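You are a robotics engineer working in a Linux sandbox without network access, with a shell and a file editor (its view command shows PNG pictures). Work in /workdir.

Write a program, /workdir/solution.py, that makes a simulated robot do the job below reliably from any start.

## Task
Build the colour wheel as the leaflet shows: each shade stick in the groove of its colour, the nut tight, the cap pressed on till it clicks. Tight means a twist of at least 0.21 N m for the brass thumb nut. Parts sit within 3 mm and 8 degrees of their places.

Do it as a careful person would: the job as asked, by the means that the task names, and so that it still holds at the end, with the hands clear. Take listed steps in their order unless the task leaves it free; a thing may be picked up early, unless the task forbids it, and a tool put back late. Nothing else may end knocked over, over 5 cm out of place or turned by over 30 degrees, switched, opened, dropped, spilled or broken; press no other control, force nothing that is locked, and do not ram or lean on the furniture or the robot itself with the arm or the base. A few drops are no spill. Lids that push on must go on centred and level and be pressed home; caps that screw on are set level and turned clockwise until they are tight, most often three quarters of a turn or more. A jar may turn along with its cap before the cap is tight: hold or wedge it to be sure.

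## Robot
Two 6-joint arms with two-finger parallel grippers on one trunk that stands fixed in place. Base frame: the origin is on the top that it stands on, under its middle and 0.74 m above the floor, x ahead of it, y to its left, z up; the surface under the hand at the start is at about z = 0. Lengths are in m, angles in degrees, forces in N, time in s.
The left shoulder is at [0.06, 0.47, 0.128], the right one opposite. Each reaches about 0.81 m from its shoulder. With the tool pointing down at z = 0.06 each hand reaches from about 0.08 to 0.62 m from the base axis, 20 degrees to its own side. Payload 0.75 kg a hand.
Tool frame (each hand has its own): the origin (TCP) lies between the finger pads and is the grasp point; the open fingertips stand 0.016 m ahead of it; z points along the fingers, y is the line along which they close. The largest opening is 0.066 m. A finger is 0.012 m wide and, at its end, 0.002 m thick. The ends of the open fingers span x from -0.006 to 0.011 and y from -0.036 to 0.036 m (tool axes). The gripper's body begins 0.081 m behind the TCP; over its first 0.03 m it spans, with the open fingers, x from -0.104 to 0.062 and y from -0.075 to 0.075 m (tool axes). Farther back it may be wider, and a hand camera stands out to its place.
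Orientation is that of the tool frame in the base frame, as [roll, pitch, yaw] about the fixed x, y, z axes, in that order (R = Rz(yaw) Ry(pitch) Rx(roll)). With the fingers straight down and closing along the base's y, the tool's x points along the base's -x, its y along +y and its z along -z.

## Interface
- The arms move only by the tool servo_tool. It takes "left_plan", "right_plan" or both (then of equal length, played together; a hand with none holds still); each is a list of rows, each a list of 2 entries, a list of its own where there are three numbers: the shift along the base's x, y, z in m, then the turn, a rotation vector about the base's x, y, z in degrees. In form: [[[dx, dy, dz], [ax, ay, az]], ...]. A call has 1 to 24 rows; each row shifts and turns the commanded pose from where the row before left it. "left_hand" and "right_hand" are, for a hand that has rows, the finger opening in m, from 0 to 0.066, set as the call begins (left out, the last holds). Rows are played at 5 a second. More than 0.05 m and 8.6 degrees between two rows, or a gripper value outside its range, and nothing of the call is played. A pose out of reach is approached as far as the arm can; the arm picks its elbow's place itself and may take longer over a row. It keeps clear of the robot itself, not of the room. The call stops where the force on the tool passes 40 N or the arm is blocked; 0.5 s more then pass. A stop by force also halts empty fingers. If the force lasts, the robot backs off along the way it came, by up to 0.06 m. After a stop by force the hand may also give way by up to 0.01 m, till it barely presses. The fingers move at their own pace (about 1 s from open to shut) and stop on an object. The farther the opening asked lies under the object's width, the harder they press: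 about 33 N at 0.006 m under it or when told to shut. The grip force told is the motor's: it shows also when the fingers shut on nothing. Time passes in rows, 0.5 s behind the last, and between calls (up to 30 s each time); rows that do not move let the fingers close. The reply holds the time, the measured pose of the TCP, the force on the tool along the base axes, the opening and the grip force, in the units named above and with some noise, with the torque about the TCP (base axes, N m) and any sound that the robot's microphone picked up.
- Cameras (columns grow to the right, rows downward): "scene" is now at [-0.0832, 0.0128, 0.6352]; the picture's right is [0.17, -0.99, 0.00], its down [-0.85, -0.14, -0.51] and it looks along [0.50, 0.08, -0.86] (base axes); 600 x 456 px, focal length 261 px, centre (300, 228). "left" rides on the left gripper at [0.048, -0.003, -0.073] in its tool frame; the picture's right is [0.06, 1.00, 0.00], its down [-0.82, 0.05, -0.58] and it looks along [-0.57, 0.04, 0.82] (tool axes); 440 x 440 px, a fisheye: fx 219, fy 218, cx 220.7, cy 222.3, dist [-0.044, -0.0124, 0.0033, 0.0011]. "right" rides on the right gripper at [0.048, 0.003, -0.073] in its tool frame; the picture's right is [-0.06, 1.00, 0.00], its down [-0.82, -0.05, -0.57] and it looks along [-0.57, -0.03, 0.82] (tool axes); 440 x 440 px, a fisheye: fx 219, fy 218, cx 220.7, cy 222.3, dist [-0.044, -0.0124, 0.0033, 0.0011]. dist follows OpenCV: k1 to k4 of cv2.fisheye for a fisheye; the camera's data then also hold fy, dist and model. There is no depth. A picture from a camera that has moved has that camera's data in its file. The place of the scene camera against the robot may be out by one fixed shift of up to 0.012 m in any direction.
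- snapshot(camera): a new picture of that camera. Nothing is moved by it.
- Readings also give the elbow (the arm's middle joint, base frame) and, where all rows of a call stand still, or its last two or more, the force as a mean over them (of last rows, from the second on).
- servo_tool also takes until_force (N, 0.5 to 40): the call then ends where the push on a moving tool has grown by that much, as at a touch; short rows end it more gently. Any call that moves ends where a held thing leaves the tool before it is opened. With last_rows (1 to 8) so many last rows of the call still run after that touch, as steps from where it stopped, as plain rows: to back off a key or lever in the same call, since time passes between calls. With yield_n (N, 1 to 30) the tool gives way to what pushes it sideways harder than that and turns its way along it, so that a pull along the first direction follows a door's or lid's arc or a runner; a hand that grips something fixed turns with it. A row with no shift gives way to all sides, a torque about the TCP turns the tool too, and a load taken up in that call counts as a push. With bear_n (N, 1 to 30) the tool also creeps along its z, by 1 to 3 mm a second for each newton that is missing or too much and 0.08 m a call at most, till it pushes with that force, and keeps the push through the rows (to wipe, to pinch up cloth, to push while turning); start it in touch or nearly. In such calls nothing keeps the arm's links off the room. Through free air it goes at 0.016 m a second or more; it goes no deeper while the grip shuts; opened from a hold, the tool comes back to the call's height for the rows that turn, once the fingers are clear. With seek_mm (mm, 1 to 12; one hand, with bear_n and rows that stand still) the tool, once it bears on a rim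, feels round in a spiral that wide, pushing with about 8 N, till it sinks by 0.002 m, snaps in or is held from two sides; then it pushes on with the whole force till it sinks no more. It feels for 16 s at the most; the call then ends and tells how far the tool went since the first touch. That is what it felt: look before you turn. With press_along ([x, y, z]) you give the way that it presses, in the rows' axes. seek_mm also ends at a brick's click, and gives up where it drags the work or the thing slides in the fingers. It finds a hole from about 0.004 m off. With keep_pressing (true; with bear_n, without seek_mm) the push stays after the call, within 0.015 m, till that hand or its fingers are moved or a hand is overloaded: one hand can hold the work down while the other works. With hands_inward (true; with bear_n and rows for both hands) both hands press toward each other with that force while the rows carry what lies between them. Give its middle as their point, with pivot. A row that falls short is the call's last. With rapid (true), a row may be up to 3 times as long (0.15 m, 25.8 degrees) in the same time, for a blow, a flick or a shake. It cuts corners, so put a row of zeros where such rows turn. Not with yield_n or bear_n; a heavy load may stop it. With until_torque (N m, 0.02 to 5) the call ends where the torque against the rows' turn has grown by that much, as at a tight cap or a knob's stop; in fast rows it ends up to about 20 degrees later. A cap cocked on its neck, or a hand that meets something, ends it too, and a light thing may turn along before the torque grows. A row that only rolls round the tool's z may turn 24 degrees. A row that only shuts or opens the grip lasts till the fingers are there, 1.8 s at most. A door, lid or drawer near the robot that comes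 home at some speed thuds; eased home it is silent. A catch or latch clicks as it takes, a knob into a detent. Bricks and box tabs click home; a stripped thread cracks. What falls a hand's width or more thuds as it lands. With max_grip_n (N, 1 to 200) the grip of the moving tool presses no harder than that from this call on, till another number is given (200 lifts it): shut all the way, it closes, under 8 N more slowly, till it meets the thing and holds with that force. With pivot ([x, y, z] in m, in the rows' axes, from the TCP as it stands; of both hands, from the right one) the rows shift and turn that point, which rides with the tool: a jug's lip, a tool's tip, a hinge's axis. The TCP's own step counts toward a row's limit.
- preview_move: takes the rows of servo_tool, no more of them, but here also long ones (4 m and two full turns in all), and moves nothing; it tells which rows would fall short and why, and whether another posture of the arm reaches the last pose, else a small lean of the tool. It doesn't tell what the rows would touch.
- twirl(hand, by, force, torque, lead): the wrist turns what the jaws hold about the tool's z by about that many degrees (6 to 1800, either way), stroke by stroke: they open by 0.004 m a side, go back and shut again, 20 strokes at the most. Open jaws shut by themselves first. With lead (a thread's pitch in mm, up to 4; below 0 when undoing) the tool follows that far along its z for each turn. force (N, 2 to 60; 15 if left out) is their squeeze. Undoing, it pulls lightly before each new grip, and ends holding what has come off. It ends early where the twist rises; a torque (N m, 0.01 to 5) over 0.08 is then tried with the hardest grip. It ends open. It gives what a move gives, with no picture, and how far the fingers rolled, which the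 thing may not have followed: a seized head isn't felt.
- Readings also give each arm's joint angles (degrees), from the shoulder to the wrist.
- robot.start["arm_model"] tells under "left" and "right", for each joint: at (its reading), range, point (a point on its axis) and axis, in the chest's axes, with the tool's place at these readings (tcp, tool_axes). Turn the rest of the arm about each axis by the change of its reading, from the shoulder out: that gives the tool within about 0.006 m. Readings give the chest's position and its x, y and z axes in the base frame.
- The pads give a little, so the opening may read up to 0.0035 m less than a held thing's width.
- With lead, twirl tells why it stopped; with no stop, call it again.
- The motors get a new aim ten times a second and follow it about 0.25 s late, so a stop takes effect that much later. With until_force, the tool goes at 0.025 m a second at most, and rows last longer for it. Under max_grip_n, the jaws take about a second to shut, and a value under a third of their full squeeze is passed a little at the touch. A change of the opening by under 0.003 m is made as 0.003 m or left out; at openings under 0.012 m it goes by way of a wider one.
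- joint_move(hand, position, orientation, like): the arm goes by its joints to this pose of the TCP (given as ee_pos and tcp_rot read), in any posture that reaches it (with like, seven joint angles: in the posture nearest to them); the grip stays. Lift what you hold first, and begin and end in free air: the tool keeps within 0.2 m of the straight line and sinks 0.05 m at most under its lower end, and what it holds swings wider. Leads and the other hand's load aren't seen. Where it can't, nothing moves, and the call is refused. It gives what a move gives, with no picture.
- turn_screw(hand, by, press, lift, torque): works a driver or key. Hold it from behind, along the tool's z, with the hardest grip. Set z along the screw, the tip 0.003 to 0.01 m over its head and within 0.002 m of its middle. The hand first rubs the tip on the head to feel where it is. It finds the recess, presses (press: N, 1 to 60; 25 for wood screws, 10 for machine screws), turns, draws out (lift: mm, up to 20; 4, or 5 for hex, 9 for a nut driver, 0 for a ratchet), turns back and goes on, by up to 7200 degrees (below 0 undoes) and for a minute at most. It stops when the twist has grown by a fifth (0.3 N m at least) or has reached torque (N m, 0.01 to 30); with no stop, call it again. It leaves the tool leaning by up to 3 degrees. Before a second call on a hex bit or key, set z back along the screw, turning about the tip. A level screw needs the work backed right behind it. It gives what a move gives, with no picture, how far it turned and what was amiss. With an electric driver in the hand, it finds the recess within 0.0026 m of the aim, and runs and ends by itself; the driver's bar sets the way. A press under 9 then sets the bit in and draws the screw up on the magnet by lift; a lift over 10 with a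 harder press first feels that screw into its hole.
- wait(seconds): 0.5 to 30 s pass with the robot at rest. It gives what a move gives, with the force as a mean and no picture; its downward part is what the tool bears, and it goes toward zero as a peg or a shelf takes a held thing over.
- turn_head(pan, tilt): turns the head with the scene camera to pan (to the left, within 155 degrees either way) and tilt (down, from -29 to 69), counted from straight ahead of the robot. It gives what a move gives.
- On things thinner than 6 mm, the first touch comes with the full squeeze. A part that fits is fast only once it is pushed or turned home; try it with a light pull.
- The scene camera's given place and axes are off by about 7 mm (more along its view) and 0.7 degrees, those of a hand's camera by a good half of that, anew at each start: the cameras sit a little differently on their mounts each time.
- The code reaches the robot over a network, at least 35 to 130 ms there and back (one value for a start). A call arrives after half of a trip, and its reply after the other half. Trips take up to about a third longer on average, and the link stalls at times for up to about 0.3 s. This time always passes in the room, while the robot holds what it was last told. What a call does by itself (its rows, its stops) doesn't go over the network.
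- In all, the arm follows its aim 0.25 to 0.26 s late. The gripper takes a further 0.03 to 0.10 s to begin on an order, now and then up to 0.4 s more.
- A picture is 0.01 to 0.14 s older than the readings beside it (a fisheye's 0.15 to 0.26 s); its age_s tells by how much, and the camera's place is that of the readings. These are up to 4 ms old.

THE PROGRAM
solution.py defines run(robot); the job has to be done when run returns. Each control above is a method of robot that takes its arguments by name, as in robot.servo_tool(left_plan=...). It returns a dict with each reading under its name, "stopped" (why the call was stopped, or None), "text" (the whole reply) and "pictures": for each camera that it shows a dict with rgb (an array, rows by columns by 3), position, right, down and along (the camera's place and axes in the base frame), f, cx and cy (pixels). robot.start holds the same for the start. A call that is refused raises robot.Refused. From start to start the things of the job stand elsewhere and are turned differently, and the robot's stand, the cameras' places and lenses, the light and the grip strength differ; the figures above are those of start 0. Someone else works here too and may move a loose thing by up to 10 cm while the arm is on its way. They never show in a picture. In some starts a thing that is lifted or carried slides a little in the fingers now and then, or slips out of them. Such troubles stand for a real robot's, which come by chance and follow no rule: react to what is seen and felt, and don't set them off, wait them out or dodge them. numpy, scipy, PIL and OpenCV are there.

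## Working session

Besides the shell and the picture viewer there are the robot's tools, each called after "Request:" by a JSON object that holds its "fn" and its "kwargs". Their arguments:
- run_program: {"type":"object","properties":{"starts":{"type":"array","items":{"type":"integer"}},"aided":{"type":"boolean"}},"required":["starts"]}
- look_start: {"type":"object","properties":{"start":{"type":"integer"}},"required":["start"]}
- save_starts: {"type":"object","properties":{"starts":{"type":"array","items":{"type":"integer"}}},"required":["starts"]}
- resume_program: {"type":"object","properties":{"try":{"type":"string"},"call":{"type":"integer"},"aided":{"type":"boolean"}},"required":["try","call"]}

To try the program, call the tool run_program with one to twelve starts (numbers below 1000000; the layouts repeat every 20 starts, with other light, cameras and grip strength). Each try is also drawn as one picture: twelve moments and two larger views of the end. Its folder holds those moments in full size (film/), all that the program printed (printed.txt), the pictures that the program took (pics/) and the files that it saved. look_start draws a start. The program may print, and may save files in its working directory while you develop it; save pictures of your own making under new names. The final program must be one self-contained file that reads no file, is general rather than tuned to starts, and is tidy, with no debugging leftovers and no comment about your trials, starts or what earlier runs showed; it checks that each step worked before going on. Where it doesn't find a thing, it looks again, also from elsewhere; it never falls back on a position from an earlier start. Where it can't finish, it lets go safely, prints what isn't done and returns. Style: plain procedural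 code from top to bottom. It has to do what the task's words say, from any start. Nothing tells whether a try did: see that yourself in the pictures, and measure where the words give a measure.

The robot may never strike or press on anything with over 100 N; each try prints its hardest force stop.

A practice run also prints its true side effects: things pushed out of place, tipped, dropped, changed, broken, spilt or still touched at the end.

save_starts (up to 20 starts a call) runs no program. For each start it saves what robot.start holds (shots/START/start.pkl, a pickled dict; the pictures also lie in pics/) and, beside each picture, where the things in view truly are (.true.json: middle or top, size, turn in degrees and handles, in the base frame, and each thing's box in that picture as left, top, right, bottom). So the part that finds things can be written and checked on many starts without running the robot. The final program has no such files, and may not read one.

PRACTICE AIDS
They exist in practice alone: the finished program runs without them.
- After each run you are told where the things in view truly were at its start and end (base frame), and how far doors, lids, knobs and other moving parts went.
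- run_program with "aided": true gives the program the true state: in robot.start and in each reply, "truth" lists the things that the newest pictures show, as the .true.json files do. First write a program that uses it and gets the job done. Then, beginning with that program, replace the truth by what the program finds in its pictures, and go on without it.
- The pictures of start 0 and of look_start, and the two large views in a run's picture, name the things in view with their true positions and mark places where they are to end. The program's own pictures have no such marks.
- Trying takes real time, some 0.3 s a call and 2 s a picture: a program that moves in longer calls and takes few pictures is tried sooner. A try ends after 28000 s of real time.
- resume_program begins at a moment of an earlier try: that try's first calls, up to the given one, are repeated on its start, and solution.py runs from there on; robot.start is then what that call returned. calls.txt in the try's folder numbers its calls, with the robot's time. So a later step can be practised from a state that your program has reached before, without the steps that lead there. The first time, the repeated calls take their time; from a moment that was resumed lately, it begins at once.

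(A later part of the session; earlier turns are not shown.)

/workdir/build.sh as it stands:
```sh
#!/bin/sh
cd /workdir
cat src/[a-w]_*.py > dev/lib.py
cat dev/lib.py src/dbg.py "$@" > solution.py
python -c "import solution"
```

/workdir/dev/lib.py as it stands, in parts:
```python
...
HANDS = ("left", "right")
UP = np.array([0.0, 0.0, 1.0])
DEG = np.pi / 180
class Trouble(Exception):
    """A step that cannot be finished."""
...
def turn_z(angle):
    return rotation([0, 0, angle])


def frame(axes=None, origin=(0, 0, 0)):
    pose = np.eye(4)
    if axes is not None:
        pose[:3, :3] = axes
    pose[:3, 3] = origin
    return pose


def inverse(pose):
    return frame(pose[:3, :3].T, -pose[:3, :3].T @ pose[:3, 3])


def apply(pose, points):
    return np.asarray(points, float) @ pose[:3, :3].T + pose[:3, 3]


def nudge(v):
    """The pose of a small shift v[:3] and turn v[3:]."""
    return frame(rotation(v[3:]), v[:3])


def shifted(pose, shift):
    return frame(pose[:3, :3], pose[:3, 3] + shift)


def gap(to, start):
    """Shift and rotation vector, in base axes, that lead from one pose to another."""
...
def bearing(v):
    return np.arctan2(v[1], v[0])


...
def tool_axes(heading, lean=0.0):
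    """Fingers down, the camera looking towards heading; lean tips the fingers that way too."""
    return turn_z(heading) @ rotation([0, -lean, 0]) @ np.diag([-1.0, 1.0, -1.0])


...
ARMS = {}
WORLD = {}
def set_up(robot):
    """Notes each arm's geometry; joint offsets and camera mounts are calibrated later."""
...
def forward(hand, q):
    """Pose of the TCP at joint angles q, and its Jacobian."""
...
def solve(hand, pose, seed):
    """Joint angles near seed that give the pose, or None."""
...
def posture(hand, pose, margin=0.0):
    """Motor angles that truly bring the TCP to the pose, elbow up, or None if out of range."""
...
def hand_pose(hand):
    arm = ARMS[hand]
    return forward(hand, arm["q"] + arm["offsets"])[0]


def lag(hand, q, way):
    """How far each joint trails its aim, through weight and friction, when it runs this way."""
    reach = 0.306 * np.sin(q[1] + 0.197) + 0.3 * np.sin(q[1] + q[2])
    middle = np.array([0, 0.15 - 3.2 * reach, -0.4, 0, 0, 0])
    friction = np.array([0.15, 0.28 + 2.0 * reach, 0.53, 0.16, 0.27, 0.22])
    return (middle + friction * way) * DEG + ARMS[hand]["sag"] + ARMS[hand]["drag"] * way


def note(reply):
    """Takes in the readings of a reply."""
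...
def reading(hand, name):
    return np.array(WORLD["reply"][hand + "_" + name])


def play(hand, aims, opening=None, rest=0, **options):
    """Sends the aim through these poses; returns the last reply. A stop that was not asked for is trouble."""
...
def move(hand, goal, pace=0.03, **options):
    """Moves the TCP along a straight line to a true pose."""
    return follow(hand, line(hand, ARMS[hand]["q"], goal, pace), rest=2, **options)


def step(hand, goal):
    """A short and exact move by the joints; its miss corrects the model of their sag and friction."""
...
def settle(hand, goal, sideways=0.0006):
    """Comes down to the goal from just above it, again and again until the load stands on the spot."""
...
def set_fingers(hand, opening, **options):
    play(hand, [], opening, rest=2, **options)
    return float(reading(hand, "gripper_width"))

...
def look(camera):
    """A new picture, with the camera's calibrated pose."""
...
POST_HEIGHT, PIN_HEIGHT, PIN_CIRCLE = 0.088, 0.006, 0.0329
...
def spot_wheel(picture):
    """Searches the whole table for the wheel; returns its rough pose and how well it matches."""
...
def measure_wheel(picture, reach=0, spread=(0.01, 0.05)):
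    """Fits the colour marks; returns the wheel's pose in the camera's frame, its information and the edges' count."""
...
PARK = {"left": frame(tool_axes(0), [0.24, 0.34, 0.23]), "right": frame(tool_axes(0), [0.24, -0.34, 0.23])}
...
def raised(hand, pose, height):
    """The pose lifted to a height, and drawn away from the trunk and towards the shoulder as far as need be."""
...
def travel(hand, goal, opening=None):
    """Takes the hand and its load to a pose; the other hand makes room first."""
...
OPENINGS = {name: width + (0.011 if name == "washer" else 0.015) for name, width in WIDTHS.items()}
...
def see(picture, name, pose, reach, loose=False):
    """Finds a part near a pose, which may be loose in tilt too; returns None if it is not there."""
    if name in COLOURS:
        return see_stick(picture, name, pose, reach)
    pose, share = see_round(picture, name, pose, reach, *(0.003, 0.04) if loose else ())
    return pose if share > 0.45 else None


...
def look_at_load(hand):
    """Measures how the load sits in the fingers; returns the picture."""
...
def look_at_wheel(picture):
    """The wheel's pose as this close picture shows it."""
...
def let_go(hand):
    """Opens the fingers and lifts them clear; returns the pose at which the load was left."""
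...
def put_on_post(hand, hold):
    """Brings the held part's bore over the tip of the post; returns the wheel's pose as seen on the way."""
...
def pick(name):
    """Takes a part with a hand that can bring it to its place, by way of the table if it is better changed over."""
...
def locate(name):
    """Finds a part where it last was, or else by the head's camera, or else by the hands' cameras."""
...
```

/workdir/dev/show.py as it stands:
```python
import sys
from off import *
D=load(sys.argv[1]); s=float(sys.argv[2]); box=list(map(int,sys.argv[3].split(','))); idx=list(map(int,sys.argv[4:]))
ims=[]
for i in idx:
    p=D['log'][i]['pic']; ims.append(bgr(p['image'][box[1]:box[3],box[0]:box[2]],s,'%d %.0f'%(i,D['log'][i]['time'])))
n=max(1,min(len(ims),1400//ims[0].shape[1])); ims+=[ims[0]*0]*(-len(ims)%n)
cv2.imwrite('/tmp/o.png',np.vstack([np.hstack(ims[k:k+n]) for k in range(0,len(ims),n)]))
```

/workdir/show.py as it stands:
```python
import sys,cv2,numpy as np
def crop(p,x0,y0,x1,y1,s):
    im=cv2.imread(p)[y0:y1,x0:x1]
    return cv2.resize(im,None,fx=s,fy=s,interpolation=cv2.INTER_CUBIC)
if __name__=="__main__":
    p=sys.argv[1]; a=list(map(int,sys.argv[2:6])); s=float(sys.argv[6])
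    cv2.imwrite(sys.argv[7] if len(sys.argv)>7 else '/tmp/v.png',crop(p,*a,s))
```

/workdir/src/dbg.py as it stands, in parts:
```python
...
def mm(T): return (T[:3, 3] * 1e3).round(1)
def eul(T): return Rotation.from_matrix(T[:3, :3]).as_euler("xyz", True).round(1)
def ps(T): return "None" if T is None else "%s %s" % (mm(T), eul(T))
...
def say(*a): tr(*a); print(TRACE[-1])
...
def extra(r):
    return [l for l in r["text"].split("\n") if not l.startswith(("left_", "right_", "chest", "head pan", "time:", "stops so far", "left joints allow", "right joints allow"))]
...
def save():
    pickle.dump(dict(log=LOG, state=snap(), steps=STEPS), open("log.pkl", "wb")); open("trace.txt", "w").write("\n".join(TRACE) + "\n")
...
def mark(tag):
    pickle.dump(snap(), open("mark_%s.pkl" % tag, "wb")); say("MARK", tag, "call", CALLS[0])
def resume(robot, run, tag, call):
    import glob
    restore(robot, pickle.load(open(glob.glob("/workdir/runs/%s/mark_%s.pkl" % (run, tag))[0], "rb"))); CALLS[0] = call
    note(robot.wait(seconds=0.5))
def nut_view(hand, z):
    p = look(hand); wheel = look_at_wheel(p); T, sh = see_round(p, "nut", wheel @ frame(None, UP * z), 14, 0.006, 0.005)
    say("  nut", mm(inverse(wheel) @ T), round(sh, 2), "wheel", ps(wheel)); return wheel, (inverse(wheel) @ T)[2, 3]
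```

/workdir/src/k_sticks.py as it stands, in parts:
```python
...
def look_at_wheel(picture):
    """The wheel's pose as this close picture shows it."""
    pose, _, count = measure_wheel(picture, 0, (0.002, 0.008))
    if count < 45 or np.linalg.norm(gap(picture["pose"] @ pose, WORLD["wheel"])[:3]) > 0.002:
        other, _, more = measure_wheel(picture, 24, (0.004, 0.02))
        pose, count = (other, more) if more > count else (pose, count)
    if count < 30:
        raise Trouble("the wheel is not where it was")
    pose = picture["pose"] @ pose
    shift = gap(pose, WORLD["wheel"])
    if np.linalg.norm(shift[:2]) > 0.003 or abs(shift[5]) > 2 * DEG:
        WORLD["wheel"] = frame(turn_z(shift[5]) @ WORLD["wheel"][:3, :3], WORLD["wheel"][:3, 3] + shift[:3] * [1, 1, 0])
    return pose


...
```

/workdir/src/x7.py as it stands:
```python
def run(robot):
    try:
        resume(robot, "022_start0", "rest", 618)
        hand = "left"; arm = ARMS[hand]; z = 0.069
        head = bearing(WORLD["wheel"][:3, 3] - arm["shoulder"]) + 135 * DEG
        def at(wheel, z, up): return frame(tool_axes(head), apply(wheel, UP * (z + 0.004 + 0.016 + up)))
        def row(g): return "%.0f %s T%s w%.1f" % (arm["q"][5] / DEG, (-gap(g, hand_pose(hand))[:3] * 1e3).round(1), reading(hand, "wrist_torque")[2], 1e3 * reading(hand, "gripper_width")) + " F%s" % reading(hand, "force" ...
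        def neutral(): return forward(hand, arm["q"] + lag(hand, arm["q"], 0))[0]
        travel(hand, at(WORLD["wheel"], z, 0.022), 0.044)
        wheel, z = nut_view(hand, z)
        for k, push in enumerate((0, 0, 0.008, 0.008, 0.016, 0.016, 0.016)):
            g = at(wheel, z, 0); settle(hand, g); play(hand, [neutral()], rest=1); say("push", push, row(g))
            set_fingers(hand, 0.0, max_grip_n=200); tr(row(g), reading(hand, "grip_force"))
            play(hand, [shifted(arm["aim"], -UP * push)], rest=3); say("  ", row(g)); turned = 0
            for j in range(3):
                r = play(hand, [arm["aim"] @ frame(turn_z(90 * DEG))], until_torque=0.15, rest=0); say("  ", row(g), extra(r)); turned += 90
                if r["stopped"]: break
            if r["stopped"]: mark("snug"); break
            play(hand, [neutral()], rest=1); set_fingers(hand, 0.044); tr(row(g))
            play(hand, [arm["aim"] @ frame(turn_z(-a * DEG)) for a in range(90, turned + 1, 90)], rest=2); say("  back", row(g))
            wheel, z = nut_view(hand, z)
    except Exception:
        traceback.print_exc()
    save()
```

Request:
{"fn": "resume_program", "kwargs": {"try": "022_start0", "call": 618}}

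```text
start 0: the program ran to its end; ended at 920 s after 75 calls; force stops 0; side effects: none; picture: runs/026_start0/film.png
truly, at the start (base frame, m): wheel stand middle [0.319, 0.002, 0.071], turned -91.0 degrees; red shade stick middle [0.347, 0.253, 0.019], turned 89.0 degrees; orange shade stick middle [0.379, -0.227, 0.019], turned -91.0 degrees; yellow shade stick middle [0.215, 0.256, 0.019], turned 89.0 degrees; green shade stick middle [0.247, -0.224, 0.019], turned -91.0 degrees; teal shade stick middle [0.435, 0.251, 0.019], turned 89.0 degrees; blue shade stick middle [0.291, -0.225, 0.019], turned -91.0 degrees; purple shade stick middle [0.259, 0.255, 0.019], turned 89.0 degrees; pink shade stick middle [0.423, -0.228, 0.019], turned -91.0 degrees; brown shade stick middle [0.203, -0.223, 0.019], turned -91.0 degrees; black shade stick middle [0.391, 0.252, 0.019], turned 89.0 degrees; grey shade stick middle [0.335, -0.226, 0.019], turned -91.0 degrees; white shade stick middle [0.303, 0.254, 0.019], turned 89.0 degrees; black wheel cover middle [0.393, 0.147, 0.019], turned -91.0 degrees; pink grip sleeve middle [0.446, -0.154, 0.026], turned 139.0 degrees; wide washer middle [0.316, -0.136, 0.017], turned -91.0 degrees
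truly, at the end (base frame, m): wheel stand middle [0.317, 0.005, 0.071], turned -109.0 degrees; red shade stick middle [0.38, -0.016, 0.048], turned -18.0 degrees; orange shade stick middle [0.361, -0.045, 0.048], turned -49.0 degrees; yellow shade stick middle [0.33, -0.06, 0.048], turned -79.0 degrees; green shade stick middle [0.295, -0.057, 0.048], turned -111.0 degrees; teal shade stick middle [0.267, -0.038, 0.048], turned -139.0 degrees; blue shade stick middle [0.252, -0.008, 0.048], turned -169.0 degrees; purple shade stick middle [0.255, 0.027, 0.048], turned 161.0 degrees; pink shade stick middle [0.273, 0.055, 0.048], turned 131.0 degrees; brown shade stick middle [0.304, 0.07, 0.048], turned 101.0 degrees; black shade stick middle [0.339, 0.068, 0.048], turned 71.0 degrees; grey shade stick middle [0.368, 0.048, 0.048], turned 41.0 degrees; white shade stick middle [0.382, 0.017, 0.048], turned 11.0 degrees; black wheel cover middle [0.317, 0.005, 0.06], turned -111.0 degrees; pink grip sleeve middle [0.317, 0.005, 0.088], turned 151.0 degrees; wide washer middle [0.317, 0.005, 0.107], turned -51.0 degrees
[798]   nut [ 0.1  0.  68.9] 0.76 wheel [316.6   3.8  46.9] [ 0.   0.1 -1.9]
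[817] push 0 130 [ 0.1 -0.4 -2.1] T-0.03 w45.1 F[  8.5 -14.5   4.8]
[820]    130 [ 0.1 -0.2 -2.1] T0.04 w28.6 F[ 3.1 -8.   0.4]
[823]    41 [-0.9  0.6 -1.7] T0.08 w26.8 F[-9.6 15.  -8.1] []
[826]    -49 [-0.8  0.8 -2. ] T0.1 w26.8 F[-5.4  9.3 -3.9] []
[829]    -139 [-0.8  0.6 -2.2] T0.06 w26.8 F[-6.4  8.8 -3.6] []
[839]   back 130 [-0.5  0.2  0.3] T-0.06 w43.9 F[-0.1  1.1 -0.9]
[839]   nut [ 0.3  0.8 67.7] 0.63 wheel [315.5   4.6  46.5] [ 0.3  0.  -7.2]
[842] push 0 131 [ 0.4  0.4 -5.5] T0.01 w43.9 F[  9.1 -16.    3.9]
[845]    131 [ 0.5  0.4 -5.5] T-0.07 w26.8 F[  6.6 -13.1   1.3]
[848]    41 [-0.3  2.2 -5.3] T0.06 w26.8 F[-5.9 12.2 -4.1] []
[851]    -49 [ 0.   2.2 -5.4] T0.05 w26.8 F[-9.7 16.1 -7.6] []
[854]    -139 [-0.7  1.7 -5.6] T0.02 w26.8 F[-3.9  6.5 -3.9] []
[865]   back 130 [-1.1  2.3 -5.2] T-0.01 w43.8 F[ 0.3 -0.2 -0.1]
[865]   nut [-0.3 -0.6 67.2] 0.72 wheel [315.2   6.4  47. ] [-0.2  0.1 -5.6]
[868] push 0.008 131 [-0.3 -0.1 -1.2] T-0.02 w43.8 F[ 4.3 -5.4  0.7]
[871]    131 [ 0.2 -0.2  1.1] T0.0 w26.8 F[ 2.8 -4.3  7.5]
[874]    41 [ 0.3 -0.9  0.7] T0.04 w26.8 F[ 0.6 -2.4  3.5] []
[877]    -49 [-0.8 -1.5  0.5] T0.05 w26.8 F[ 2.8 -4.4  4.9] []
[880]    -139 [-1.2 -0.7  0.1] T0.04 w26.8 F[-7.   9.5 -0.1] []
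[890]   back 130 [-1.3 -0.6 -0.7] T-0.02 w43.8 F[  7.2 -12.5   4.2]
[890]   nut [-0.1 -0.4 66.5] 0.63 wheel [315.1   6.3  47. ] [-0.1 -0.  -5.8]
[898] push 0.008 130 [ 0.3 -0.3 -2.4] T-0.05 w43.8 F[  8.2 -13.2   4.3]
[901]    130 [ 0.4  0.1 -2.6] T-0.03 w26.8 F[ 5.9 -8.   9. ]
[904]    41 [ 0.6 -0.7 -2.7] T0.06 w26.8 F[-4.   5.1 -0.5] []
[906]    -49 [-0.4 -1.2 -3.2] T0.04 w26.8 F[ 2.2 -4.   3.7] []
[909]    -139 [-0.9 -0.1 -3.7] T0.08 w26.8 F[-5.6 11.5 -2.2] []
[920]   back 130 [-0.3 -0.5 -2.6] T-0.04 w43.8 F[ 2.9 -5.5  0.5]
Traceback (most recent call last):
  File "solution.py", line 1538, in run
    wheel, z = nut_view(hand, z)
               ~~~~~~~~^^^^^^^^^
  File "solution.py", line 1516, in nut_view
    p = look(hand); wheel = look_at_wheel(p); T, sh = see_round(p, "nut", wheel @ frame(None, UP * z), 14, 0.006, 0.005)
                            ~~~~~~~~~~~~~^^^
  File "solution.py", line 1267, in look_at_wheel
    raise Trouble("the wheel is not where it was")
<run_path>.Trouble: the wheel is not where it was
```

```bash
cd /workdir; python - <<'EOF'
p='src/k_sticks.py'; s=open(p).read()
s=s.replace('''    if count < 30:
        raise Trouble("the wheel is not where it was")
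''','''    if count < 30:
        before, WORLD["wheel"] = WORLD["wheel"], spot_wheel(picture)[0]
        pose, _, count = measure_wheel(picture, 12, (0.004, 0.02))
        WORLD["wheel"] = before
    if count < 30:
        raise Trouble("the wheel is not where it was")
''')
open(p,'w').write(s)
p='src/x7.py'; s=open(p).read()
s=s.replace("(0, 0, 0.008, 0.008, 0.016, 0.016, 0.016)","(0.016, 0.016, 0.016, 0.024, 0.024, 0.024, 0.024, 0.024, 0.024)")
open(p,'w').write(s)
EOF
./build.sh src/x7.py; cd dev; python show.py 021 1.5 0,0,440,440 113 123 133 134 124 40
```

```text
(no output)
```

Request:
{"fn": "resume_program", "kwargs": {"try": "022_start0", "call": 618}}

```text
start 0: the program ran to its end; ended at 1021 s after 125 calls; force stops 0; side effects: cw nut is still touched; picture: runs/027_start0/film.png
truly, at the start (base frame, m): wheel stand middle [0.319, 0.002, 0.071], turned -91.0 degrees; red shade stick middle [0.347, 0.253, 0.019], turned 89.0 degrees; orange shade stick middle [0.379, -0.227, 0.019], turned -91.0 degrees; yellow shade stick middle [0.215, 0.256, 0.019], turned 89.0 degrees; green shade stick middle [0.247, -0.224, 0.019], turned -91.0 degrees; teal shade stick middle [0.435, 0.251, 0.019], turned 89.0 degrees; blue shade stick middle [0.291, -0.225, 0.019], turned -91.0 degrees; purple shade stick middle [0.259, 0.255, 0.019], turned 89.0 degrees; pink shade stick middle [0.423, -0.228, 0.019], turned -91.0 degrees; brown shade stick middle [0.203, -0.223, 0.019], turned -91.0 degrees; black shade stick middle [0.391, 0.252, 0.019], turned 89.0 degrees; grey shade stick middle [0.335, -0.226, 0.019], turned -91.0 degrees; white shade stick middle [0.303, 0.254, 0.019], turned 89.0 degrees; black wheel cover middle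 [0.393, 0.147, 0.019], turned -91.0 degrees; pink grip sleeve middle [0.446, -0.154, 0.026], turned 139.0 degrees; wide washer middle [0.316, -0.136, 0.017], turned -91.0 degrees
truly, at the end (base frame, m): wheel stand middle [0.319, 0.001, 0.071], turned -91.0 degrees; red shade stick middle [0.386, 0.0, 0.048], turned -1.0 degrees; orange shade stick middle [0.376, -0.033, 0.048], turned -31.0 degrees; yellow shade stick middle [0.351, -0.057, 0.048], turned -62.0 degrees; green shade stick middle [0.317, -0.064, 0.048], turned -93.0 degrees; teal shade stick middle [0.284, -0.055, 0.048], turned -122.0 degrees; blue shade stick middle [0.261, -0.03, 0.048], turned -151.0 degrees; purple shade stick middle [0.254, 0.004, 0.048], turned 179.0 degrees; pink shade stick middle [0.263, 0.037, 0.048], turned 149.0 degrees; brown shade stick middle [0.288, 0.06, 0.048], turned 119.0 degrees; black shade stick middle [0.321, 0.068, 0.048], turned 88.0 degrees; grey shade stick middle [0.354, 0.058, 0.048], turned 58.0 degrees; white shade stick middle [0.378, 0.033, 0.048], turned 29.0 degrees; black wheel cover middle [0.319, 0.002, 0.059], turned -94.0 degrees; pink grip sleeve middle [0.319, 0.002, 0.088], turned 168.0 degrees; wide washer middle [0.32, 0.002, 0.107], turned -35.0 degrees
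[895]    40 [-0.4  0.1 -3.7] T0.04 w26.8 F[-3.4  4.  11.7] []
[897]    -50 [ 0.4  0.3 -4.9] T0.01 w26.8 F[ 3.8 -4.5 16.4] []
[900]    -140 [ 0.8 -0.5 -5.7] T0.04 w26.8 F[  7.3 -10.6  17.5] []
[911]   back 130 [ 0.7 -0.9 -4.1] T-0.04 w43.9 F[ 4.9 -8.1  2.7]
[911]   nut [ 0.3  0.4 64.8] 0.67 wheel [316.6   3.4  46.6] [-0.   0.1 -1.8]
[914] push 0.024 131 [0.  0.7 0.7] T0.01 w43.9 F[-6.  11.1 -5.8]
[917]    130 [0.3 0.5 0.1] T0.0 w26.8 F[ 3.5 -5.2 21.5]
[920]    41 [ 0.7 -0.3 -0.7] T0.05 w26.8 F[ 4.5 -7.3 18.6] []
[923]    -49 [-0.2 -0.8 -1.6] T0.02 w26.8 F[ 1.2 -0.8 13.8] []
[926]    -139 [-0.5  0.  -2.7] T0.04 w26.8 F[-1.1  1.2 12.2] []
[936]   back 130 [-0.1 -0.4 -2.3] T-0.04 w43.9 F[ 4.4 -8.1  2.1]
[936]   nut [ 0.2  0.4 64.1] 0.7 wheel [316.9   3.3  46.6] [ 0.1  0.1 -1.9]
[940] push 0.024 131 [0.1 0.5 2. ] T0.02 w43.9 F[-6.5 12.1 -6.2]
[942]    130 [-0.4 -0.6  0.9] T0.02 w26.8 F[ 4.6 -8.4 21.8]
[945]    41 [-0.8  0.1 -0.1] T0.06 w26.8 F[-5.2  9.9 11.3] []
[948]    -49 [ 0.2  0.4 -2. ] T0.03 w26.8 F[-1.3  3.2 13.3] []
[951]    -139 [ 0.5 -0.4 -2.9] T0.02 w26.8 F[-0.8  3.2 10.2] []
[962]   back 131 [ 0.8 -0.4 -1.1] T-0.01 w43.9 F[-6.1  8.7 -4.9]
[962]   nut [ 0.2  0.1 63.4] 0.67 wheel [317.1   3.4  46.7] [ 0.1  0.2 -1.9]
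[965] push 0.024 131 [-0.5 -0.2  3.7] T0.02 w43.9 F[-8.  13.1 -5.4]
[968]    130 [-0.5 -0.6  1.4] T0.02 w26.8 F[ 3.3 -4.7 21.3]
[971]    41 [-0.9  0.   0.3] T0.07 w26.8 F[-3.7  7.  12.9] []
[974]    -49 [ 0.   0.2 -0.9] T0.01 w26.8 F[-2.7  5.1 10.7] []
[976]    -139 [ 0.  -0.3 -1.9] T0.06 w26.8 F[-0.8  2.5 11.6] []
[987]   back 131 [-0.  -0.4 -2.3] T-0.04 w43.9 F[  5.5 -11.6   3.2]
[987]   nut [-0.  -0.  62.8] 0.72 wheel [316.9   3.1  46.6] [ 0.   0.1 -1.9]
[990] push 0.024 131 [-0.3  0.4  0.7] T0.01 w43.9 F[-2.3  1.7 -2.2]
[993]    130 [ 0.2  0.3 -0.1] T-0.06 w26.8 F[  6.2 -10.3  20. ]
[996]    41 [ 0.6 -0.1 -0.8] T0.04 w26.8 F[ 2.4 -3.1 14.9] []
[999]    -49 [ 0.2 -0.8 -1.9] T0.09 w26.8 F[-2.1  6.9  9.7] []
[1002]    -139 [-0.2 -0.4 -3.1] T0.16 w26.8 F[-0.5  1.1 12.7] []
[1013]   back 130 [-0.  -0.6 -2.5] T-0.04 w43.9 F[ 2.3 -4.9  1.3]
[1013]   nut [ 0.3  0.5 61.3] 0.7 wheel [317.2   2.9  46.6] [ 0.1  0.1 -2. ]
[1016] push 0.024 130 [-0.   0.5  1.9] T0.03 w43.9 F[-7.2 12.5 -5.9]
[1019]    130 [-0.1 -0.4  1. ] T0.07 w26.8 F[ 4.4 -7.9 22.8]
[1020]    111 [-0.8 -1.1 -0.7] T-0.12 w27.1 F[ 3.3 -7.2  3.8] ['stopped in row 4 (left hand): the torque grew by the amount asked; the commanded pose is now the measured one']
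[1020] MARK snug call 743
```

View /tmp/o.png

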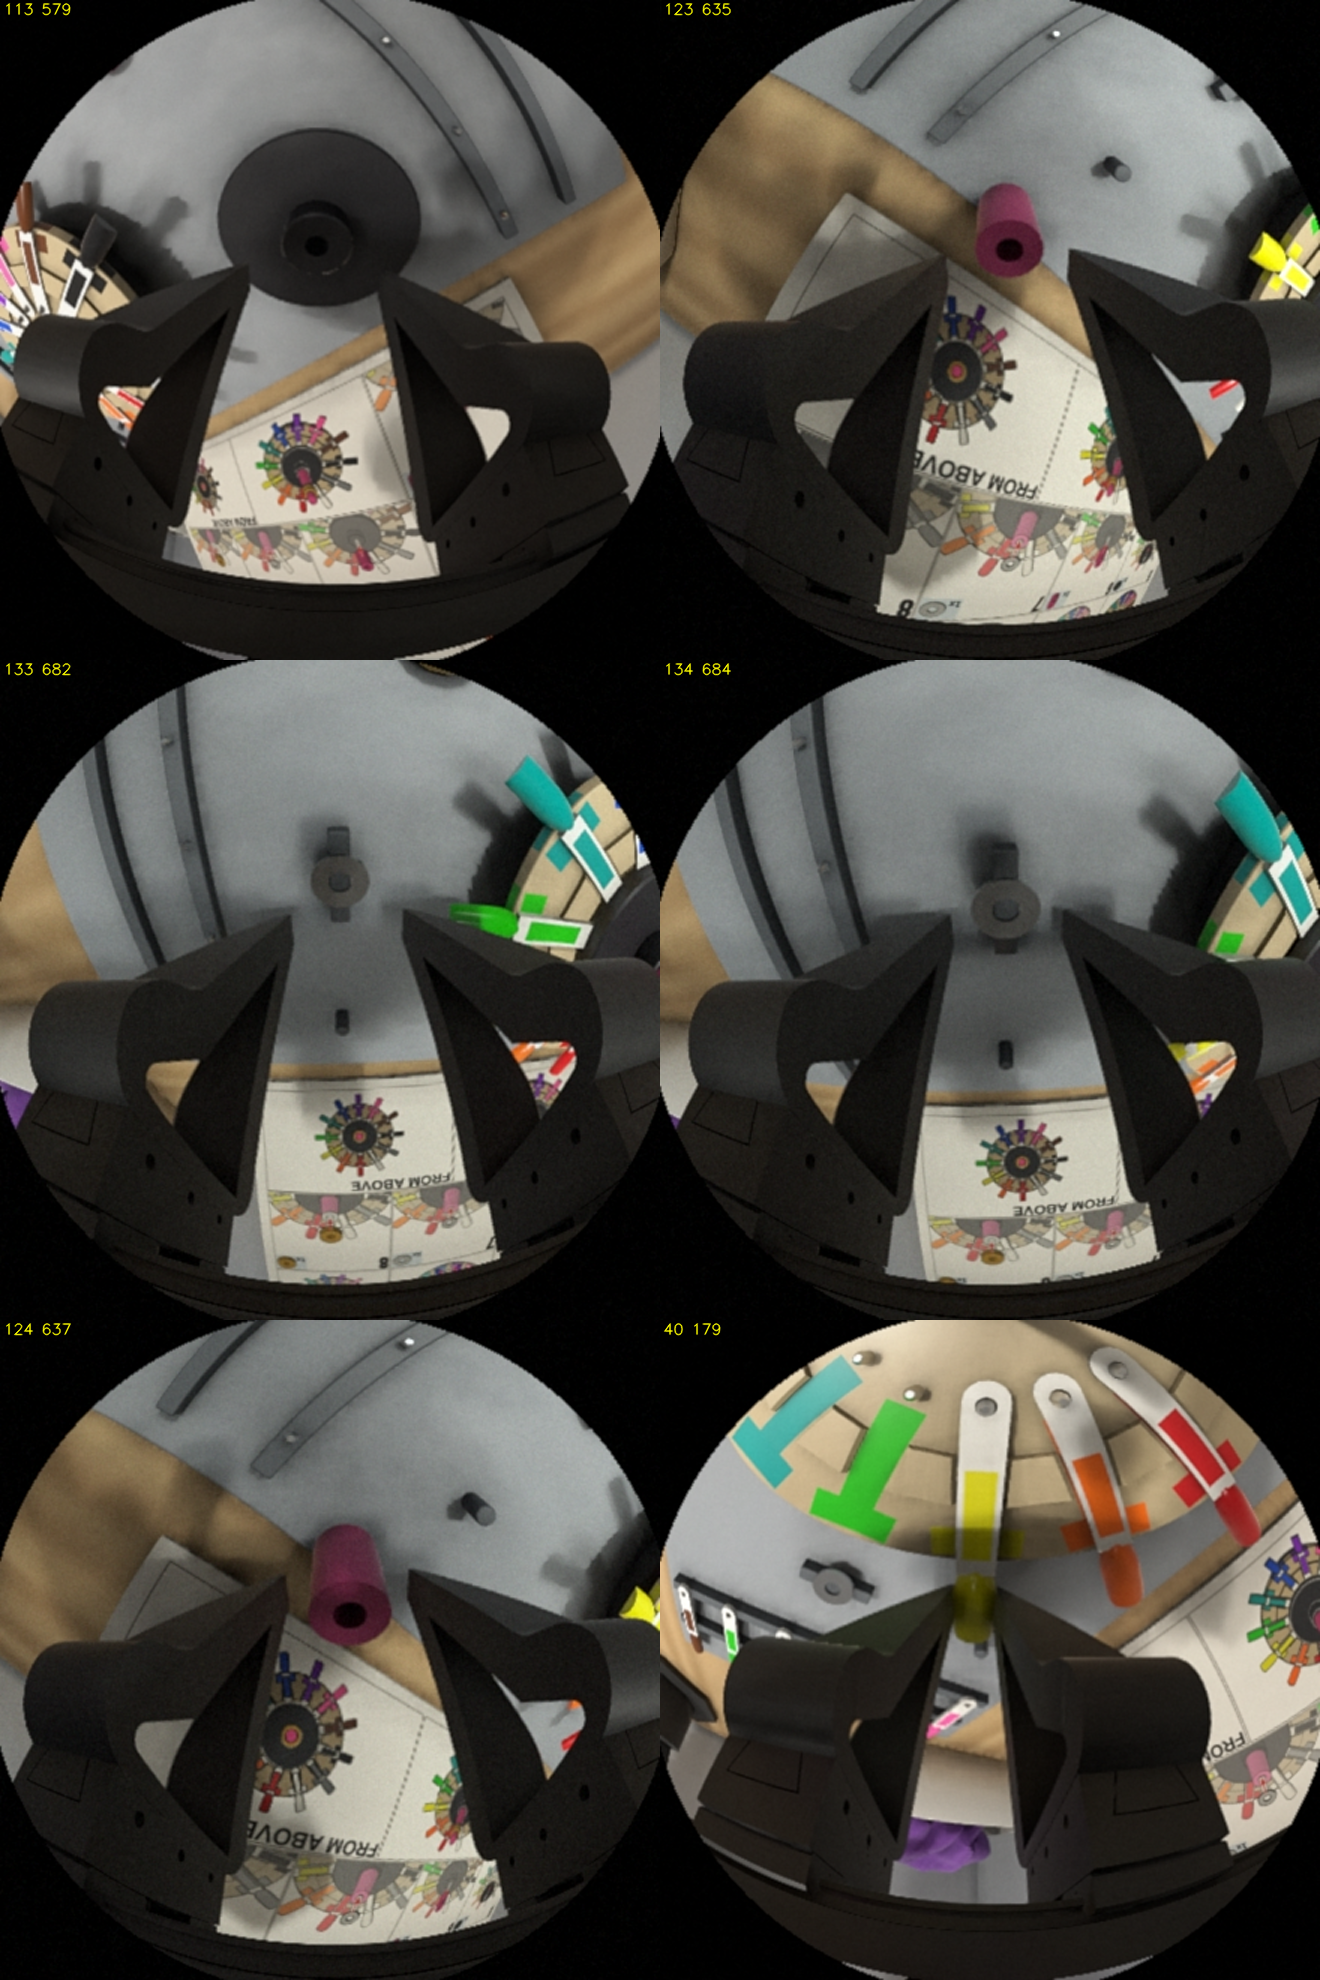

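```bash
cd /workdir; cat > src/x7.py <<'EOF'
def run(robot):
    try:
        resume(robot, "027_start0", "snug", 743)
        hand = "left"; arm = ARMS[hand]; g = hand_pose(hand)
        def row(g): return "%.1f (aim %.1f) %s T%s w%.1f" % (arm["q"][5] / DEG, solve(hand, arm["aim"], arm["q"])[5] / DEG, (-gap(g, hand_pose(hand))[:3] * 1e3).round(1), reading(hand, "wrist_torque")[2], 1e3 * reading(hand, "gripper_width")) + " F%s" % reading(hand, "force")[2]
        def neutral(): return forward(hand, arm["q"] + lag(hand, arm["q"], 0))[0]
        play(hand, [shifted(neutral(), -UP * 0.024)], rest=3); say(row(g))
        for j in range(26):
            r = play(hand, [arm["aim"] @ frame(turn_z(3 * DEG))], rest=3); say(row(g), extra(r) or "", "%.1f" % (gap(look_at_wheel(look(hand)), WORLD["wheel"])[5] / DEG) if j % 4 == 3 else "", eul(WORLD["wheel"])[2])
        play(hand, [neutral()], rest=1); set_fingers(hand, 0.044); move(hand, shifted(hand_pose(hand), UP * 0.02))
        nut_view(hand, 0.061)
    except Exception:
        traceback.print_exc()
    save()
EOF
./build.sh src/x7.py; tail -2 runs/027_start0/calls.txt
```

```text
742 1018.9 s servo_tool
743 1020.5 s servo_tool
```

Request:
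{"fn": "resume_program", "kwargs": {"try": "027_start0", "call": 743}}

```text
start 0: the program ran to its end; ended at 1041 s after 16 calls; force stops 0; side effects: cw nut is still touched; picture: runs/028_start0/film.png
truly, at the start (base frame, m): wheel stand middle [0.319, 0.002, 0.071], turned -91.0 degrees; red shade stick middle [0.347, 0.253, 0.019], turned 89.0 degrees; orange shade stick middle [0.379, -0.227, 0.019], turned -91.0 degrees; yellow shade stick middle [0.215, 0.256, 0.019], turned 89.0 degrees; green shade stick middle [0.247, -0.224, 0.019], turned -91.0 degrees; teal shade stick middle [0.435, 0.251, 0.019], turned 89.0 degrees; blue shade stick middle [0.291, -0.225, 0.019], turned -91.0 degrees; purple shade stick middle [0.259, 0.255, 0.019], turned 89.0 degrees; pink shade stick middle [0.423, -0.228, 0.019], turned -91.0 degrees; brown shade stick middle [0.203, -0.223, 0.019], turned -91.0 degrees; black shade stick middle [0.391, 0.252, 0.019], turned 89.0 degrees; grey shade stick middle [0.335, -0.226, 0.019], turned -91.0 degrees; white shade stick middle [0.303, 0.254, 0.019], turned 89.0 degrees; black wheel cover middle [0.393, 0.147, 0.019], turned -91.0 degrees; pink grip sleeve middle [0.446, -0.154, 0.026], turned 139.0 degrees; wide washer middle [0.316, -0.136, 0.017], turned -91.0 degrees
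truly, at the end (base frame, m): wheel stand middle [0.321, 0.001, 0.072], turned -92.0 degrees; red shade stick middle [0.387, -0.001, 0.048], turned -1.0 degrees; orange shade stick middle [0.377, -0.034, 0.048], turned -31.0 degrees; yellow shade stick middle [0.352, -0.057, 0.048], turned -62.0 degrees; green shade stick middle [0.318, -0.065, 0.049], turned -93.0 degrees; teal shade stick middle [0.286, -0.055, 0.05], turned -122.0 degrees; blue shade stick middle [0.262, -0.03, 0.05], turned -151.0 degrees; purple shade stick middle [0.255, 0.003, 0.05], turned 179.0 degrees; pink shade stick middle [0.264, 0.036, 0.05], turned 148.0 degrees; brown shade stick middle [0.289, 0.06, 0.05], turned 118.0 degrees; black shade stick middle [0.323, 0.068, 0.049], turned 88.0 degrees; grey shade stick middle [0.356, 0.058, 0.048], turned 58.0 degrees; white shade stick middle [0.379, 0.032, 0.048], turned 28.0 degrees; black wheel cover middle [0.321, 0.001, 0.06], turned -95.0 degrees; pink grip sleeve middle [0.321, 0.001, 0.089], turned 167.0 degrees; wide washer middle [0.322, 0.001, 0.108], turned -37.0 degrees
[1023] 111.1 (aim 110.3) [-0.3  0.3 -0.3] T-0.02 w27.1 F14.1
[1024] 109.2 (aim 107.3) [-0.4  0.1 -0.3] T0.29 w27.1 F5.4   -1.9
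[1026] 106.5 (aim 104.3) [-0.4  0.1 -0.3] T0.33 w27.1 F2.2   -1.9
[1027] 103.6 (aim 101.3) [-0.5  0.  -0.5] T0.36 w27.1 F5.0   -1.9
[1029] 100.4 (aim 98.3) [-0.6 -0.2 -0.5] T0.32 w27.3 F11.8  -0.1 -1.9
[1030] 97.8 (aim 95.3) [-0.7 -0.1 -0.5] T0.43 w27.3 F0.2   -1.9
[1032] 94.6 (aim 92.3) [-1.  -0.4 -0.4] T0.41 w27.4 F4.7   -1.9
[1033] 91.6 (aim 89.3) [-1.5 -0.7 -0.4] T0.34 w27.8 F7.4   -1.9
[1035] 88.4 (aim 86.3) [-2.2 -1.1 -0.4] T0.33 w27.8 F14.4  -0.3 -1.9
[1036] 85.3 (aim 83.3) [-2.7 -1.4 -0.8] T0.33 w27.9 F5.5   -1.9
[1038] 81.9 (aim 80.3) [-3.8 -1.3 -0.6] T0.27 w27.4 F1.2   -1.9
[1039] 78.5 (aim 77.3) [-4.7 -1.3 -0.7] T0.21 w27.1 F-0.1   -1.9
Traceback (most recent call last):
  File "solution.py", line 1530, in run
    r = play(hand, [arm["aim"] @ frame(turn_z(3 * DEG))], rest=3); say(row(g), extra(r) or "", "%.1f" % (gap(look_at_wheel(look(hand)), WORLD["wheel"])[5] / DEG) if j % 4 == 3 else "", eul(WORLD["wheel"])[2])
  File "solution.py", line 207, in play
    raise Trouble(reply["stopped"] or "the %s arm fell short" % hand)
<run_path>.Trouble: stopped in row 3 (left hand): the held thing left the tool; the commanded pose is now the measured one
```

```bash
cd /workdir; cat > src/x7.py <<'EOF'
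def run(robot):
    set_up(robot); dice = np.random.RandomState(1); rows = []
    for h in HANDS:
        move(h, PARK[h]); step(h, PARK[h])
    for h in HANDS:
        for k in range(30):
            g = PARK[h] @ nudge(dice.randn(6) * np.repeat([0.012, 0.08], 3))
            move(h, g); note(robot.wait(seconds=0.5)); arm = ARMS[h]
            J = forward(h, arm["q"])[1]; tau = J.T @ np.r_[reading(h, "force"), reading(h, "wrist_torque")]
            rows.append(np.r_[solve(h, arm["aim"], arm["q"]) - arm["q"] - lag(h, arm["q"], 0), tau])
        R = np.array(rows); rows = []
        for j in range(6):
            c = np.polyfit(R[:, j], R[:, 6 + j], 1); print(h, j, "k %.1f c %.2f" % tuple(c), "r %.2f" % np.corrcoef(R[:, j], R[:, 6 + j])[0, 1], "tau sd %.2f  lag sd %.2f deg" % (R[:, 6 + j].std(), R[:, j].std() / DEG))
EOF
./build.sh src/x7.py
```

```text
(no output)
```

Request:
{"fn": "run_program", "kwargs": {"starts": [0,43], "aided": true}}

```text
start 0: the program ran to its end; ended at 174 s after 126 calls; force stops 0; side effects: none; picture: runs/029_start0/film.png
truly, at the start (base frame, m): wheel stand middle [0.319, 0.002, 0.071], turned -91.0 degrees; red shade stick middle [0.347, 0.253, 0.019], turned 89.0 degrees; orange shade stick middle [0.379, -0.227, 0.019], turned -91.0 degrees; yellow shade stick middle [0.215, 0.256, 0.019], turned 89.0 degrees; green shade stick middle [0.247, -0.224, 0.019], turned -91.0 degrees; teal shade stick middle [0.435, 0.251, 0.019], turned 89.0 degrees; blue shade stick middle [0.291, -0.225, 0.019], turned -91.0 degrees; purple shade stick middle [0.259, 0.255, 0.019], turned 89.0 degrees; pink shade stick middle [0.423, -0.228, 0.019], turned -91.0 degrees; brown shade stick middle [0.203, -0.223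, 0.019], turned -91.0 degrees; black shade stick middle [0.391, 0.252, 0.019], turned 89.0 degrees; grey shade stick middle [0.335, -0.226, 0.019], turned -91.0 degrees; white shade stick middle [0.303, 0.254, 0.019], turned 89.0 degrees; black wheel cover middle [0.393, 0.147, 0.019], turned -91.0 degrees; pink grip sleeve middle [0.446, -0.154, 0.026], turned 139.0 degrees; wide washer middle [0.316, -0.136, 0.017], turned -91.0 degrees
truly, at the end (base frame, m): wheel stand middle [0.319, 0.002, 0.071], turned -91.0 degrees; red shade stick middle [0.347, 0.253, 0.019], turned 89.0 degrees; orange shade stick middle [0.379, -0.227, 0.019], turned -91.0 degrees; yellow shade stick middle [0.215, 0.256, 0.019], turned 89.0 degrees; green shade stick middle [0.247, -0.224, 0.019], turned -91.0 degrees; teal shade stick middle [0.435, 0.251, 0.019], turned 89.0 degrees; blue shade stick middle [0.291, -0.225, 0.019], turned -91.0 degrees; purple shade stick middle [0.259, 0.255, 0.019], turned 89.0 degrees; pink shade stick middle [0.423, -0.228, 0.019], turned -91.0 degrees; brown shade stick middle [0.203, -0.223, 0.019], turned -91.0 degrees; black shade stick middle [0.391, 0.252, 0.019], turned 89.0 degrees; grey shade stick middle [0.335, -0.226, 0.019], turned -91.0 degrees; white shade stick middle [0.303, 0.254, 0.019], turned 89.0 degrees; black wheel cover middle [0.393, 0.147, 0.019], turned -91.0 degrees; pink grip sleeve middle [0.446, -0.154, 0.026], turned 139.0 degrees; wide washer middle [0.316, -0.136, 0.017], turned -91.0 degrees
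left 0 k -19.3 c 0.01 r -0.39 tau sd 0.20  lag sd 0.23 deg
left 1 k -9.3 c 0.12 r -0.23 tau sd 0.51  lag sd 0.73 deg
left 2 k -265.2 c 0.45 r -0.91 tau sd 2.31  lag sd 0.46 deg
left 3 k 7.5 c 0.01 r 0.17 tau sd 0.19  lag sd 0.24 deg
left 4 k 140.4 c -0.05 r 0.57 tau sd 1.12  lag sd 0.26 deg
left 5 k -2.2 c 0.01 r -0.43 tau sd 0.03  lag sd 0.31 deg
right 0 k -15.3 c -0.00 r -0.33 tau sd 0.23  lag sd 0.27 deg
right 1 k 2.0 c 0.09 r 0.06 tau sd 0.45  lag sd 0.71 deg
right 2 k -322.2 c 0.40 r -0.89 tau sd 2.68  lag sd 0.42 deg
right 3 k -5.4 c 0.03 r -0.11 tau sd 0.17  lag sd 0.19 deg
right 4 k 55.5 c -0.24 r 0.24 tau sd 1.26  lag sd 0.31 deg
right 5 k -1.6 c 0.00 r -0.30 tau sd 0.03  lag sd 0.29 deg

start 43: the program ran to its end; ended at 165 s after 126 calls; force stops 0; side effects: none; picture: runs/029_start43/film.png
truly, at the start (base frame, m): wheel stand middle [0.283, -0.021, 0.071], turned 86.0 degrees; red shade stick middle [0.287, 0.25, 0.019], turned 90.0 degrees; orange shade stick middle [0.331, -0.23, 0.019], turned -90.0 degrees; yellow shade stick middle [0.155, 0.25, 0.019], turned 90.0 degrees; green shade stick middle [0.199, -0.23, 0.019], turned -90.0 degrees; teal shade stick middle [0.375, 0.25, 0.019], turned 90.0 degrees; blue shade stick middle [0.243, -0.23, 0.019], turned -90.0 degrees; purple shade stick middle [0.199, 0.25, 0.019], turned 90.0 degrees; pink shade stick middle [0.375, -0.23, 0.019], turned -90.0 degrees; brown shade stick middle [0.155, -0.23, 0.019], turned -90.0 degrees; black shade stick middle [0.331, 0.25, 0.019], turned 90.0 degrees; grey shade stick middle [0.287, -0.23, 0.019], turned -90.0 degrees; white shade stick middle [0.243, 0.25, 0.019], turned 90.0 degrees; black wheel cover middle [0.326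, 0.129, 0.019], turned -8.0 degrees; pink grip sleeve middle [0.362, -0.155, 0.026], turned 178.0 degrees; wide washer middle [0.265, -0.14, 0.017], turned -90.0 degrees
truly, at the end (base frame, m): wheel stand middle [0.283, -0.021, 0.071], turned 86.0 degrees; red shade stick middle [0.287, 0.25, 0.019], turned 90.0 degrees; orange shade stick middle [0.331, -0.23, 0.019], turned -90.0 degrees; yellow shade stick middle [0.155, 0.25, 0.019], turned 90.0 degrees; green shade stick middle [0.199, -0.23, 0.019], turned -90.0 degrees; teal shade stick middle [0.375, 0.25, 0.019], turned 90.0 degrees; blue shade stick middle [0.243, -0.23, 0.019], turned -90.0 degrees; purple shade stick middle [0.199, 0.25, 0.019], turned 90.0 degrees; pink shade stick middle [0.375, -0.23, 0.019], turned -90.0 degrees; brown shade stick middle [0.155, -0.23, 0.019], turned -90.0 degrees; black shade stick middle [0.331, 0.25, 0.019], turned 90.0 degrees; grey shade stick middle [0.287, -0.23, 0.019], turned -90.0 degrees; white shade stick middle [0.243, 0.25, 0.019], turned 90.0 degrees; black wheel cover middle [0.326, 0.129, 0.019], turned -8.0 degrees; pink grip sleeve middle [0.362, -0.155, 0.026], turned 178.0 degrees; wide washer middle [0.265, -0.14, 0.017], turned -90.0 degrees
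left 0 k -34.7 c 0.02 r -0.55 tau sd 0.23  lag sd 0.21 deg
left 1 k -16.5 c 0.20 r -0.33 tau sd 0.48  lag sd 0.56 deg
left 2 k -299.4 c 0.58 r -0.89 tau sd 1.94  lag sd 0.33 deg
left 3 k 25.2 c -0.00 r 0.41 tau sd 0.19  lag sd 0.17 deg
left 4 k 57.2 c -0.03 r 0.29 tau sd 0.84  lag sd 0.24 deg
left 5 k -3.1 c 0.01 r -0.54 tau sd 0.03  lag sd 0.27 deg
right 0 k -27.6 c 0.03 r -0.37 tau sd 0.27  lag sd 0.21 deg
right 1 k 9.6 c 0.06 r 0.25 tau sd 0.42  lag sd 0.62 deg
right 2 k -310.1 c 0.29 r -0.97 tau sd 2.50  lag sd 0.45 deg
right 3 k 8.8 c 0.02 r 0.15 tau sd 0.20  lag sd 0.20 deg
right 4 k 104.6 c -0.31 r 0.44 tau sd 1.13  lag sd 0.27 deg
right 5 k -3.6 c 0.00 r -0.51 tau sd 0.03  lag sd 0.28 deg
```

```bash
cd /workdir; cat > src/m_nut.py <<'EOF'


# ---------------------------------------------------------------- the nut and the cap

TIGHT = 0.21
WRIST_FRICTION = 0.05
STROKE = 300 * DEG


def neutral(hand):
    """The aim at which the arm stays where it is."""
    q = ARMS[hand]["q"]
    return forward(hand, q + lag(hand, q, 0))[0]


def bear_down(hand, force):
    """Aims ever further below what the tool touches until it pushes down with this force; returns the sounds heard."""
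    start, heard = neutral(hand), ""
    for depth in np.arange(0.008, force / 500 + 0.005, 0.005):
        heard += play(hand, [shifted(start, -UP * depth)], rest=2)["text"]
        if reading(hand, "force")[2] > force:
            break
    return heard


def over_post():
    """The hand that stands most nearly upright over the post, and its tool's axes."""
    top = apply(WORLD["wheel"], UP * (POST_HEIGHT + 0.02))
    hand = min(HANDS, key=lambda hand: np.linalg.norm(top - ARMS[hand]["shoulder"]))
    for lean in np.arange(0, 12.1, 0.5) * DEG:
        axes = tool_axes(bearing(top - ARMS[hand]["shoulder"]), lean)
        q = posture(hand, frame(axes, top))
        if q is not None and q[2] > 28 * DEG:
            return hand, axes
    raise Trouble("the post is out of reach")


def look_at_post(hand, name, height):
    """The wheel's pose and the height at which a part sits on its post, or None for a part that is not there."""
    picture = look(hand)
    wheel = look_at_wheel(picture)
    pose = see(picture, name, wheel @ frame(None, UP * height), 16, True)
    local = None if pose is None else inverse(wheel) @ pose
    return wheel, None if local is None or np.hypot(*local[:2, 3]) > 0.003 or local[2, 2] < np.cos(8 * DEG) else local[2, 3]


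def twist_home(hand):
    """Turns the seated nut on in small steps; returns the twist that it took, less the wrist's own friction."""
    arm, twists = ARMS[hand], [0, 0]
    bear_down(hand, 18)
    for _ in range(6):
        play(hand, [arm["aim"] @ frame(turn_z(3 * DEG))], rest=3)
        twists.append(-reading(hand, "wrist_torque") @ hand_pose(hand)[:3, 2] - WRIST_FRICTION)
        if min(twists[-2:]) > 1.35 * TIGHT:
            break
    return np.mean(sorted(twists)[-2:])


def tighten_nut(height):
    """Screws the nut down stroke by stroke, bearing on it so that the stand cannot turn along."""
    hand, axes = over_post()
    arm, axes = ARMS[hand], axes @ turn_z(-STROKE / 2)

    def grip(wheel):
        return frame(axes, apply(wheel, UP * (height + 0.01)) - 0.0105 * axes[:, 2])

    travel(hand, raised(hand, grip(WORLD["wheel"]), grip(WORLD["wheel"])[2, 3] + 0.02), OPENINGS["nut"])
    for _ in range(16):
        wheel, height = look_at_post(hand, "nut", height)
        if height is None:
            raise Trouble("the nut is not on the post")
        step(hand, grip(wheel))
        if np.linalg.norm(gap(grip(wheel), hand_pose(hand))[:2]) > 0.0015:
            settle(hand, grip(wheel), 0.001)
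        play(hand, [neutral(hand)], 0.0, rest=6, max_grip_n=200)
        bear_down(hand, 15)
        start = arm["q"][5]
        stopped = play(hand, [arm["aim"] @ frame(turn_z(STROKE * k / 3)) for k in (1, 2, 3)], until_torque=0.15)["stopped"]
        twist = twist_home(hand) if stopped else 0
        play(hand, [neutral(hand)], rest=1)
        set_fingers(hand, OPENINGS["nut"])
        play(hand, [arm["aim"] @ frame(turn_z((arm["q"][5] - start) * k / 3)) for k in (1, 2, 3)], rest=2)
        if twist > 1.15 * TIGHT:
            return hand, twist
    raise Trouble("the nut does not get tight")
EOF
cat > src/x7.py <<'EOF'
def run(robot):
    try:
        resume(robot, "027_start0", "snug", 743)
        hand = "left"; arm = ARMS[hand]
        say("twist", twist_home(hand)); play(hand, [neutral(hand)], rest=1); set_fingers(hand, 0.044)
        move(hand, shifted(hand_pose(hand), UP * 0.02)); say(look_at_post(hand, "nut", 0.062)[1]); WORLD["built"].append("nut")
        locate("cap"); say(ps(WORLD["places"]["cap"]))
        hand, hold = pick("cap"); arm = ARMS[hand]
        hold = shifted(hold, UP * 0.003)
        wheel = put_on_post(hand, hold); WORLD["tmp"] = (hand, hold, wheel)
        mark("over"); set_fingers(hand, 0.0, max_grip_n=200); start = neutral(hand)
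        for dz in np.arange(0.004, 0.04, 0.004):
            r = play(hand, [shifted(start, -UP * dz)], rest=2); look_at_load(hand)
            say("%.3f" % dz, reading(hand, "force"), ps(inverse(wheel) @ hand_pose(hand) @ arm["held"]), mm(arm["held"]), extra(r))
            if extra(r): break
        play(hand, [neutral(hand)], rest=1)
        let_go(hand); say(look_at_post(hand, "cap", 0.078)[1]); mark("rest")
    except Exception:
        traceback.print_exc()
    save()
EOF
./build.sh src/x7.py
```

```text
(no output)
```

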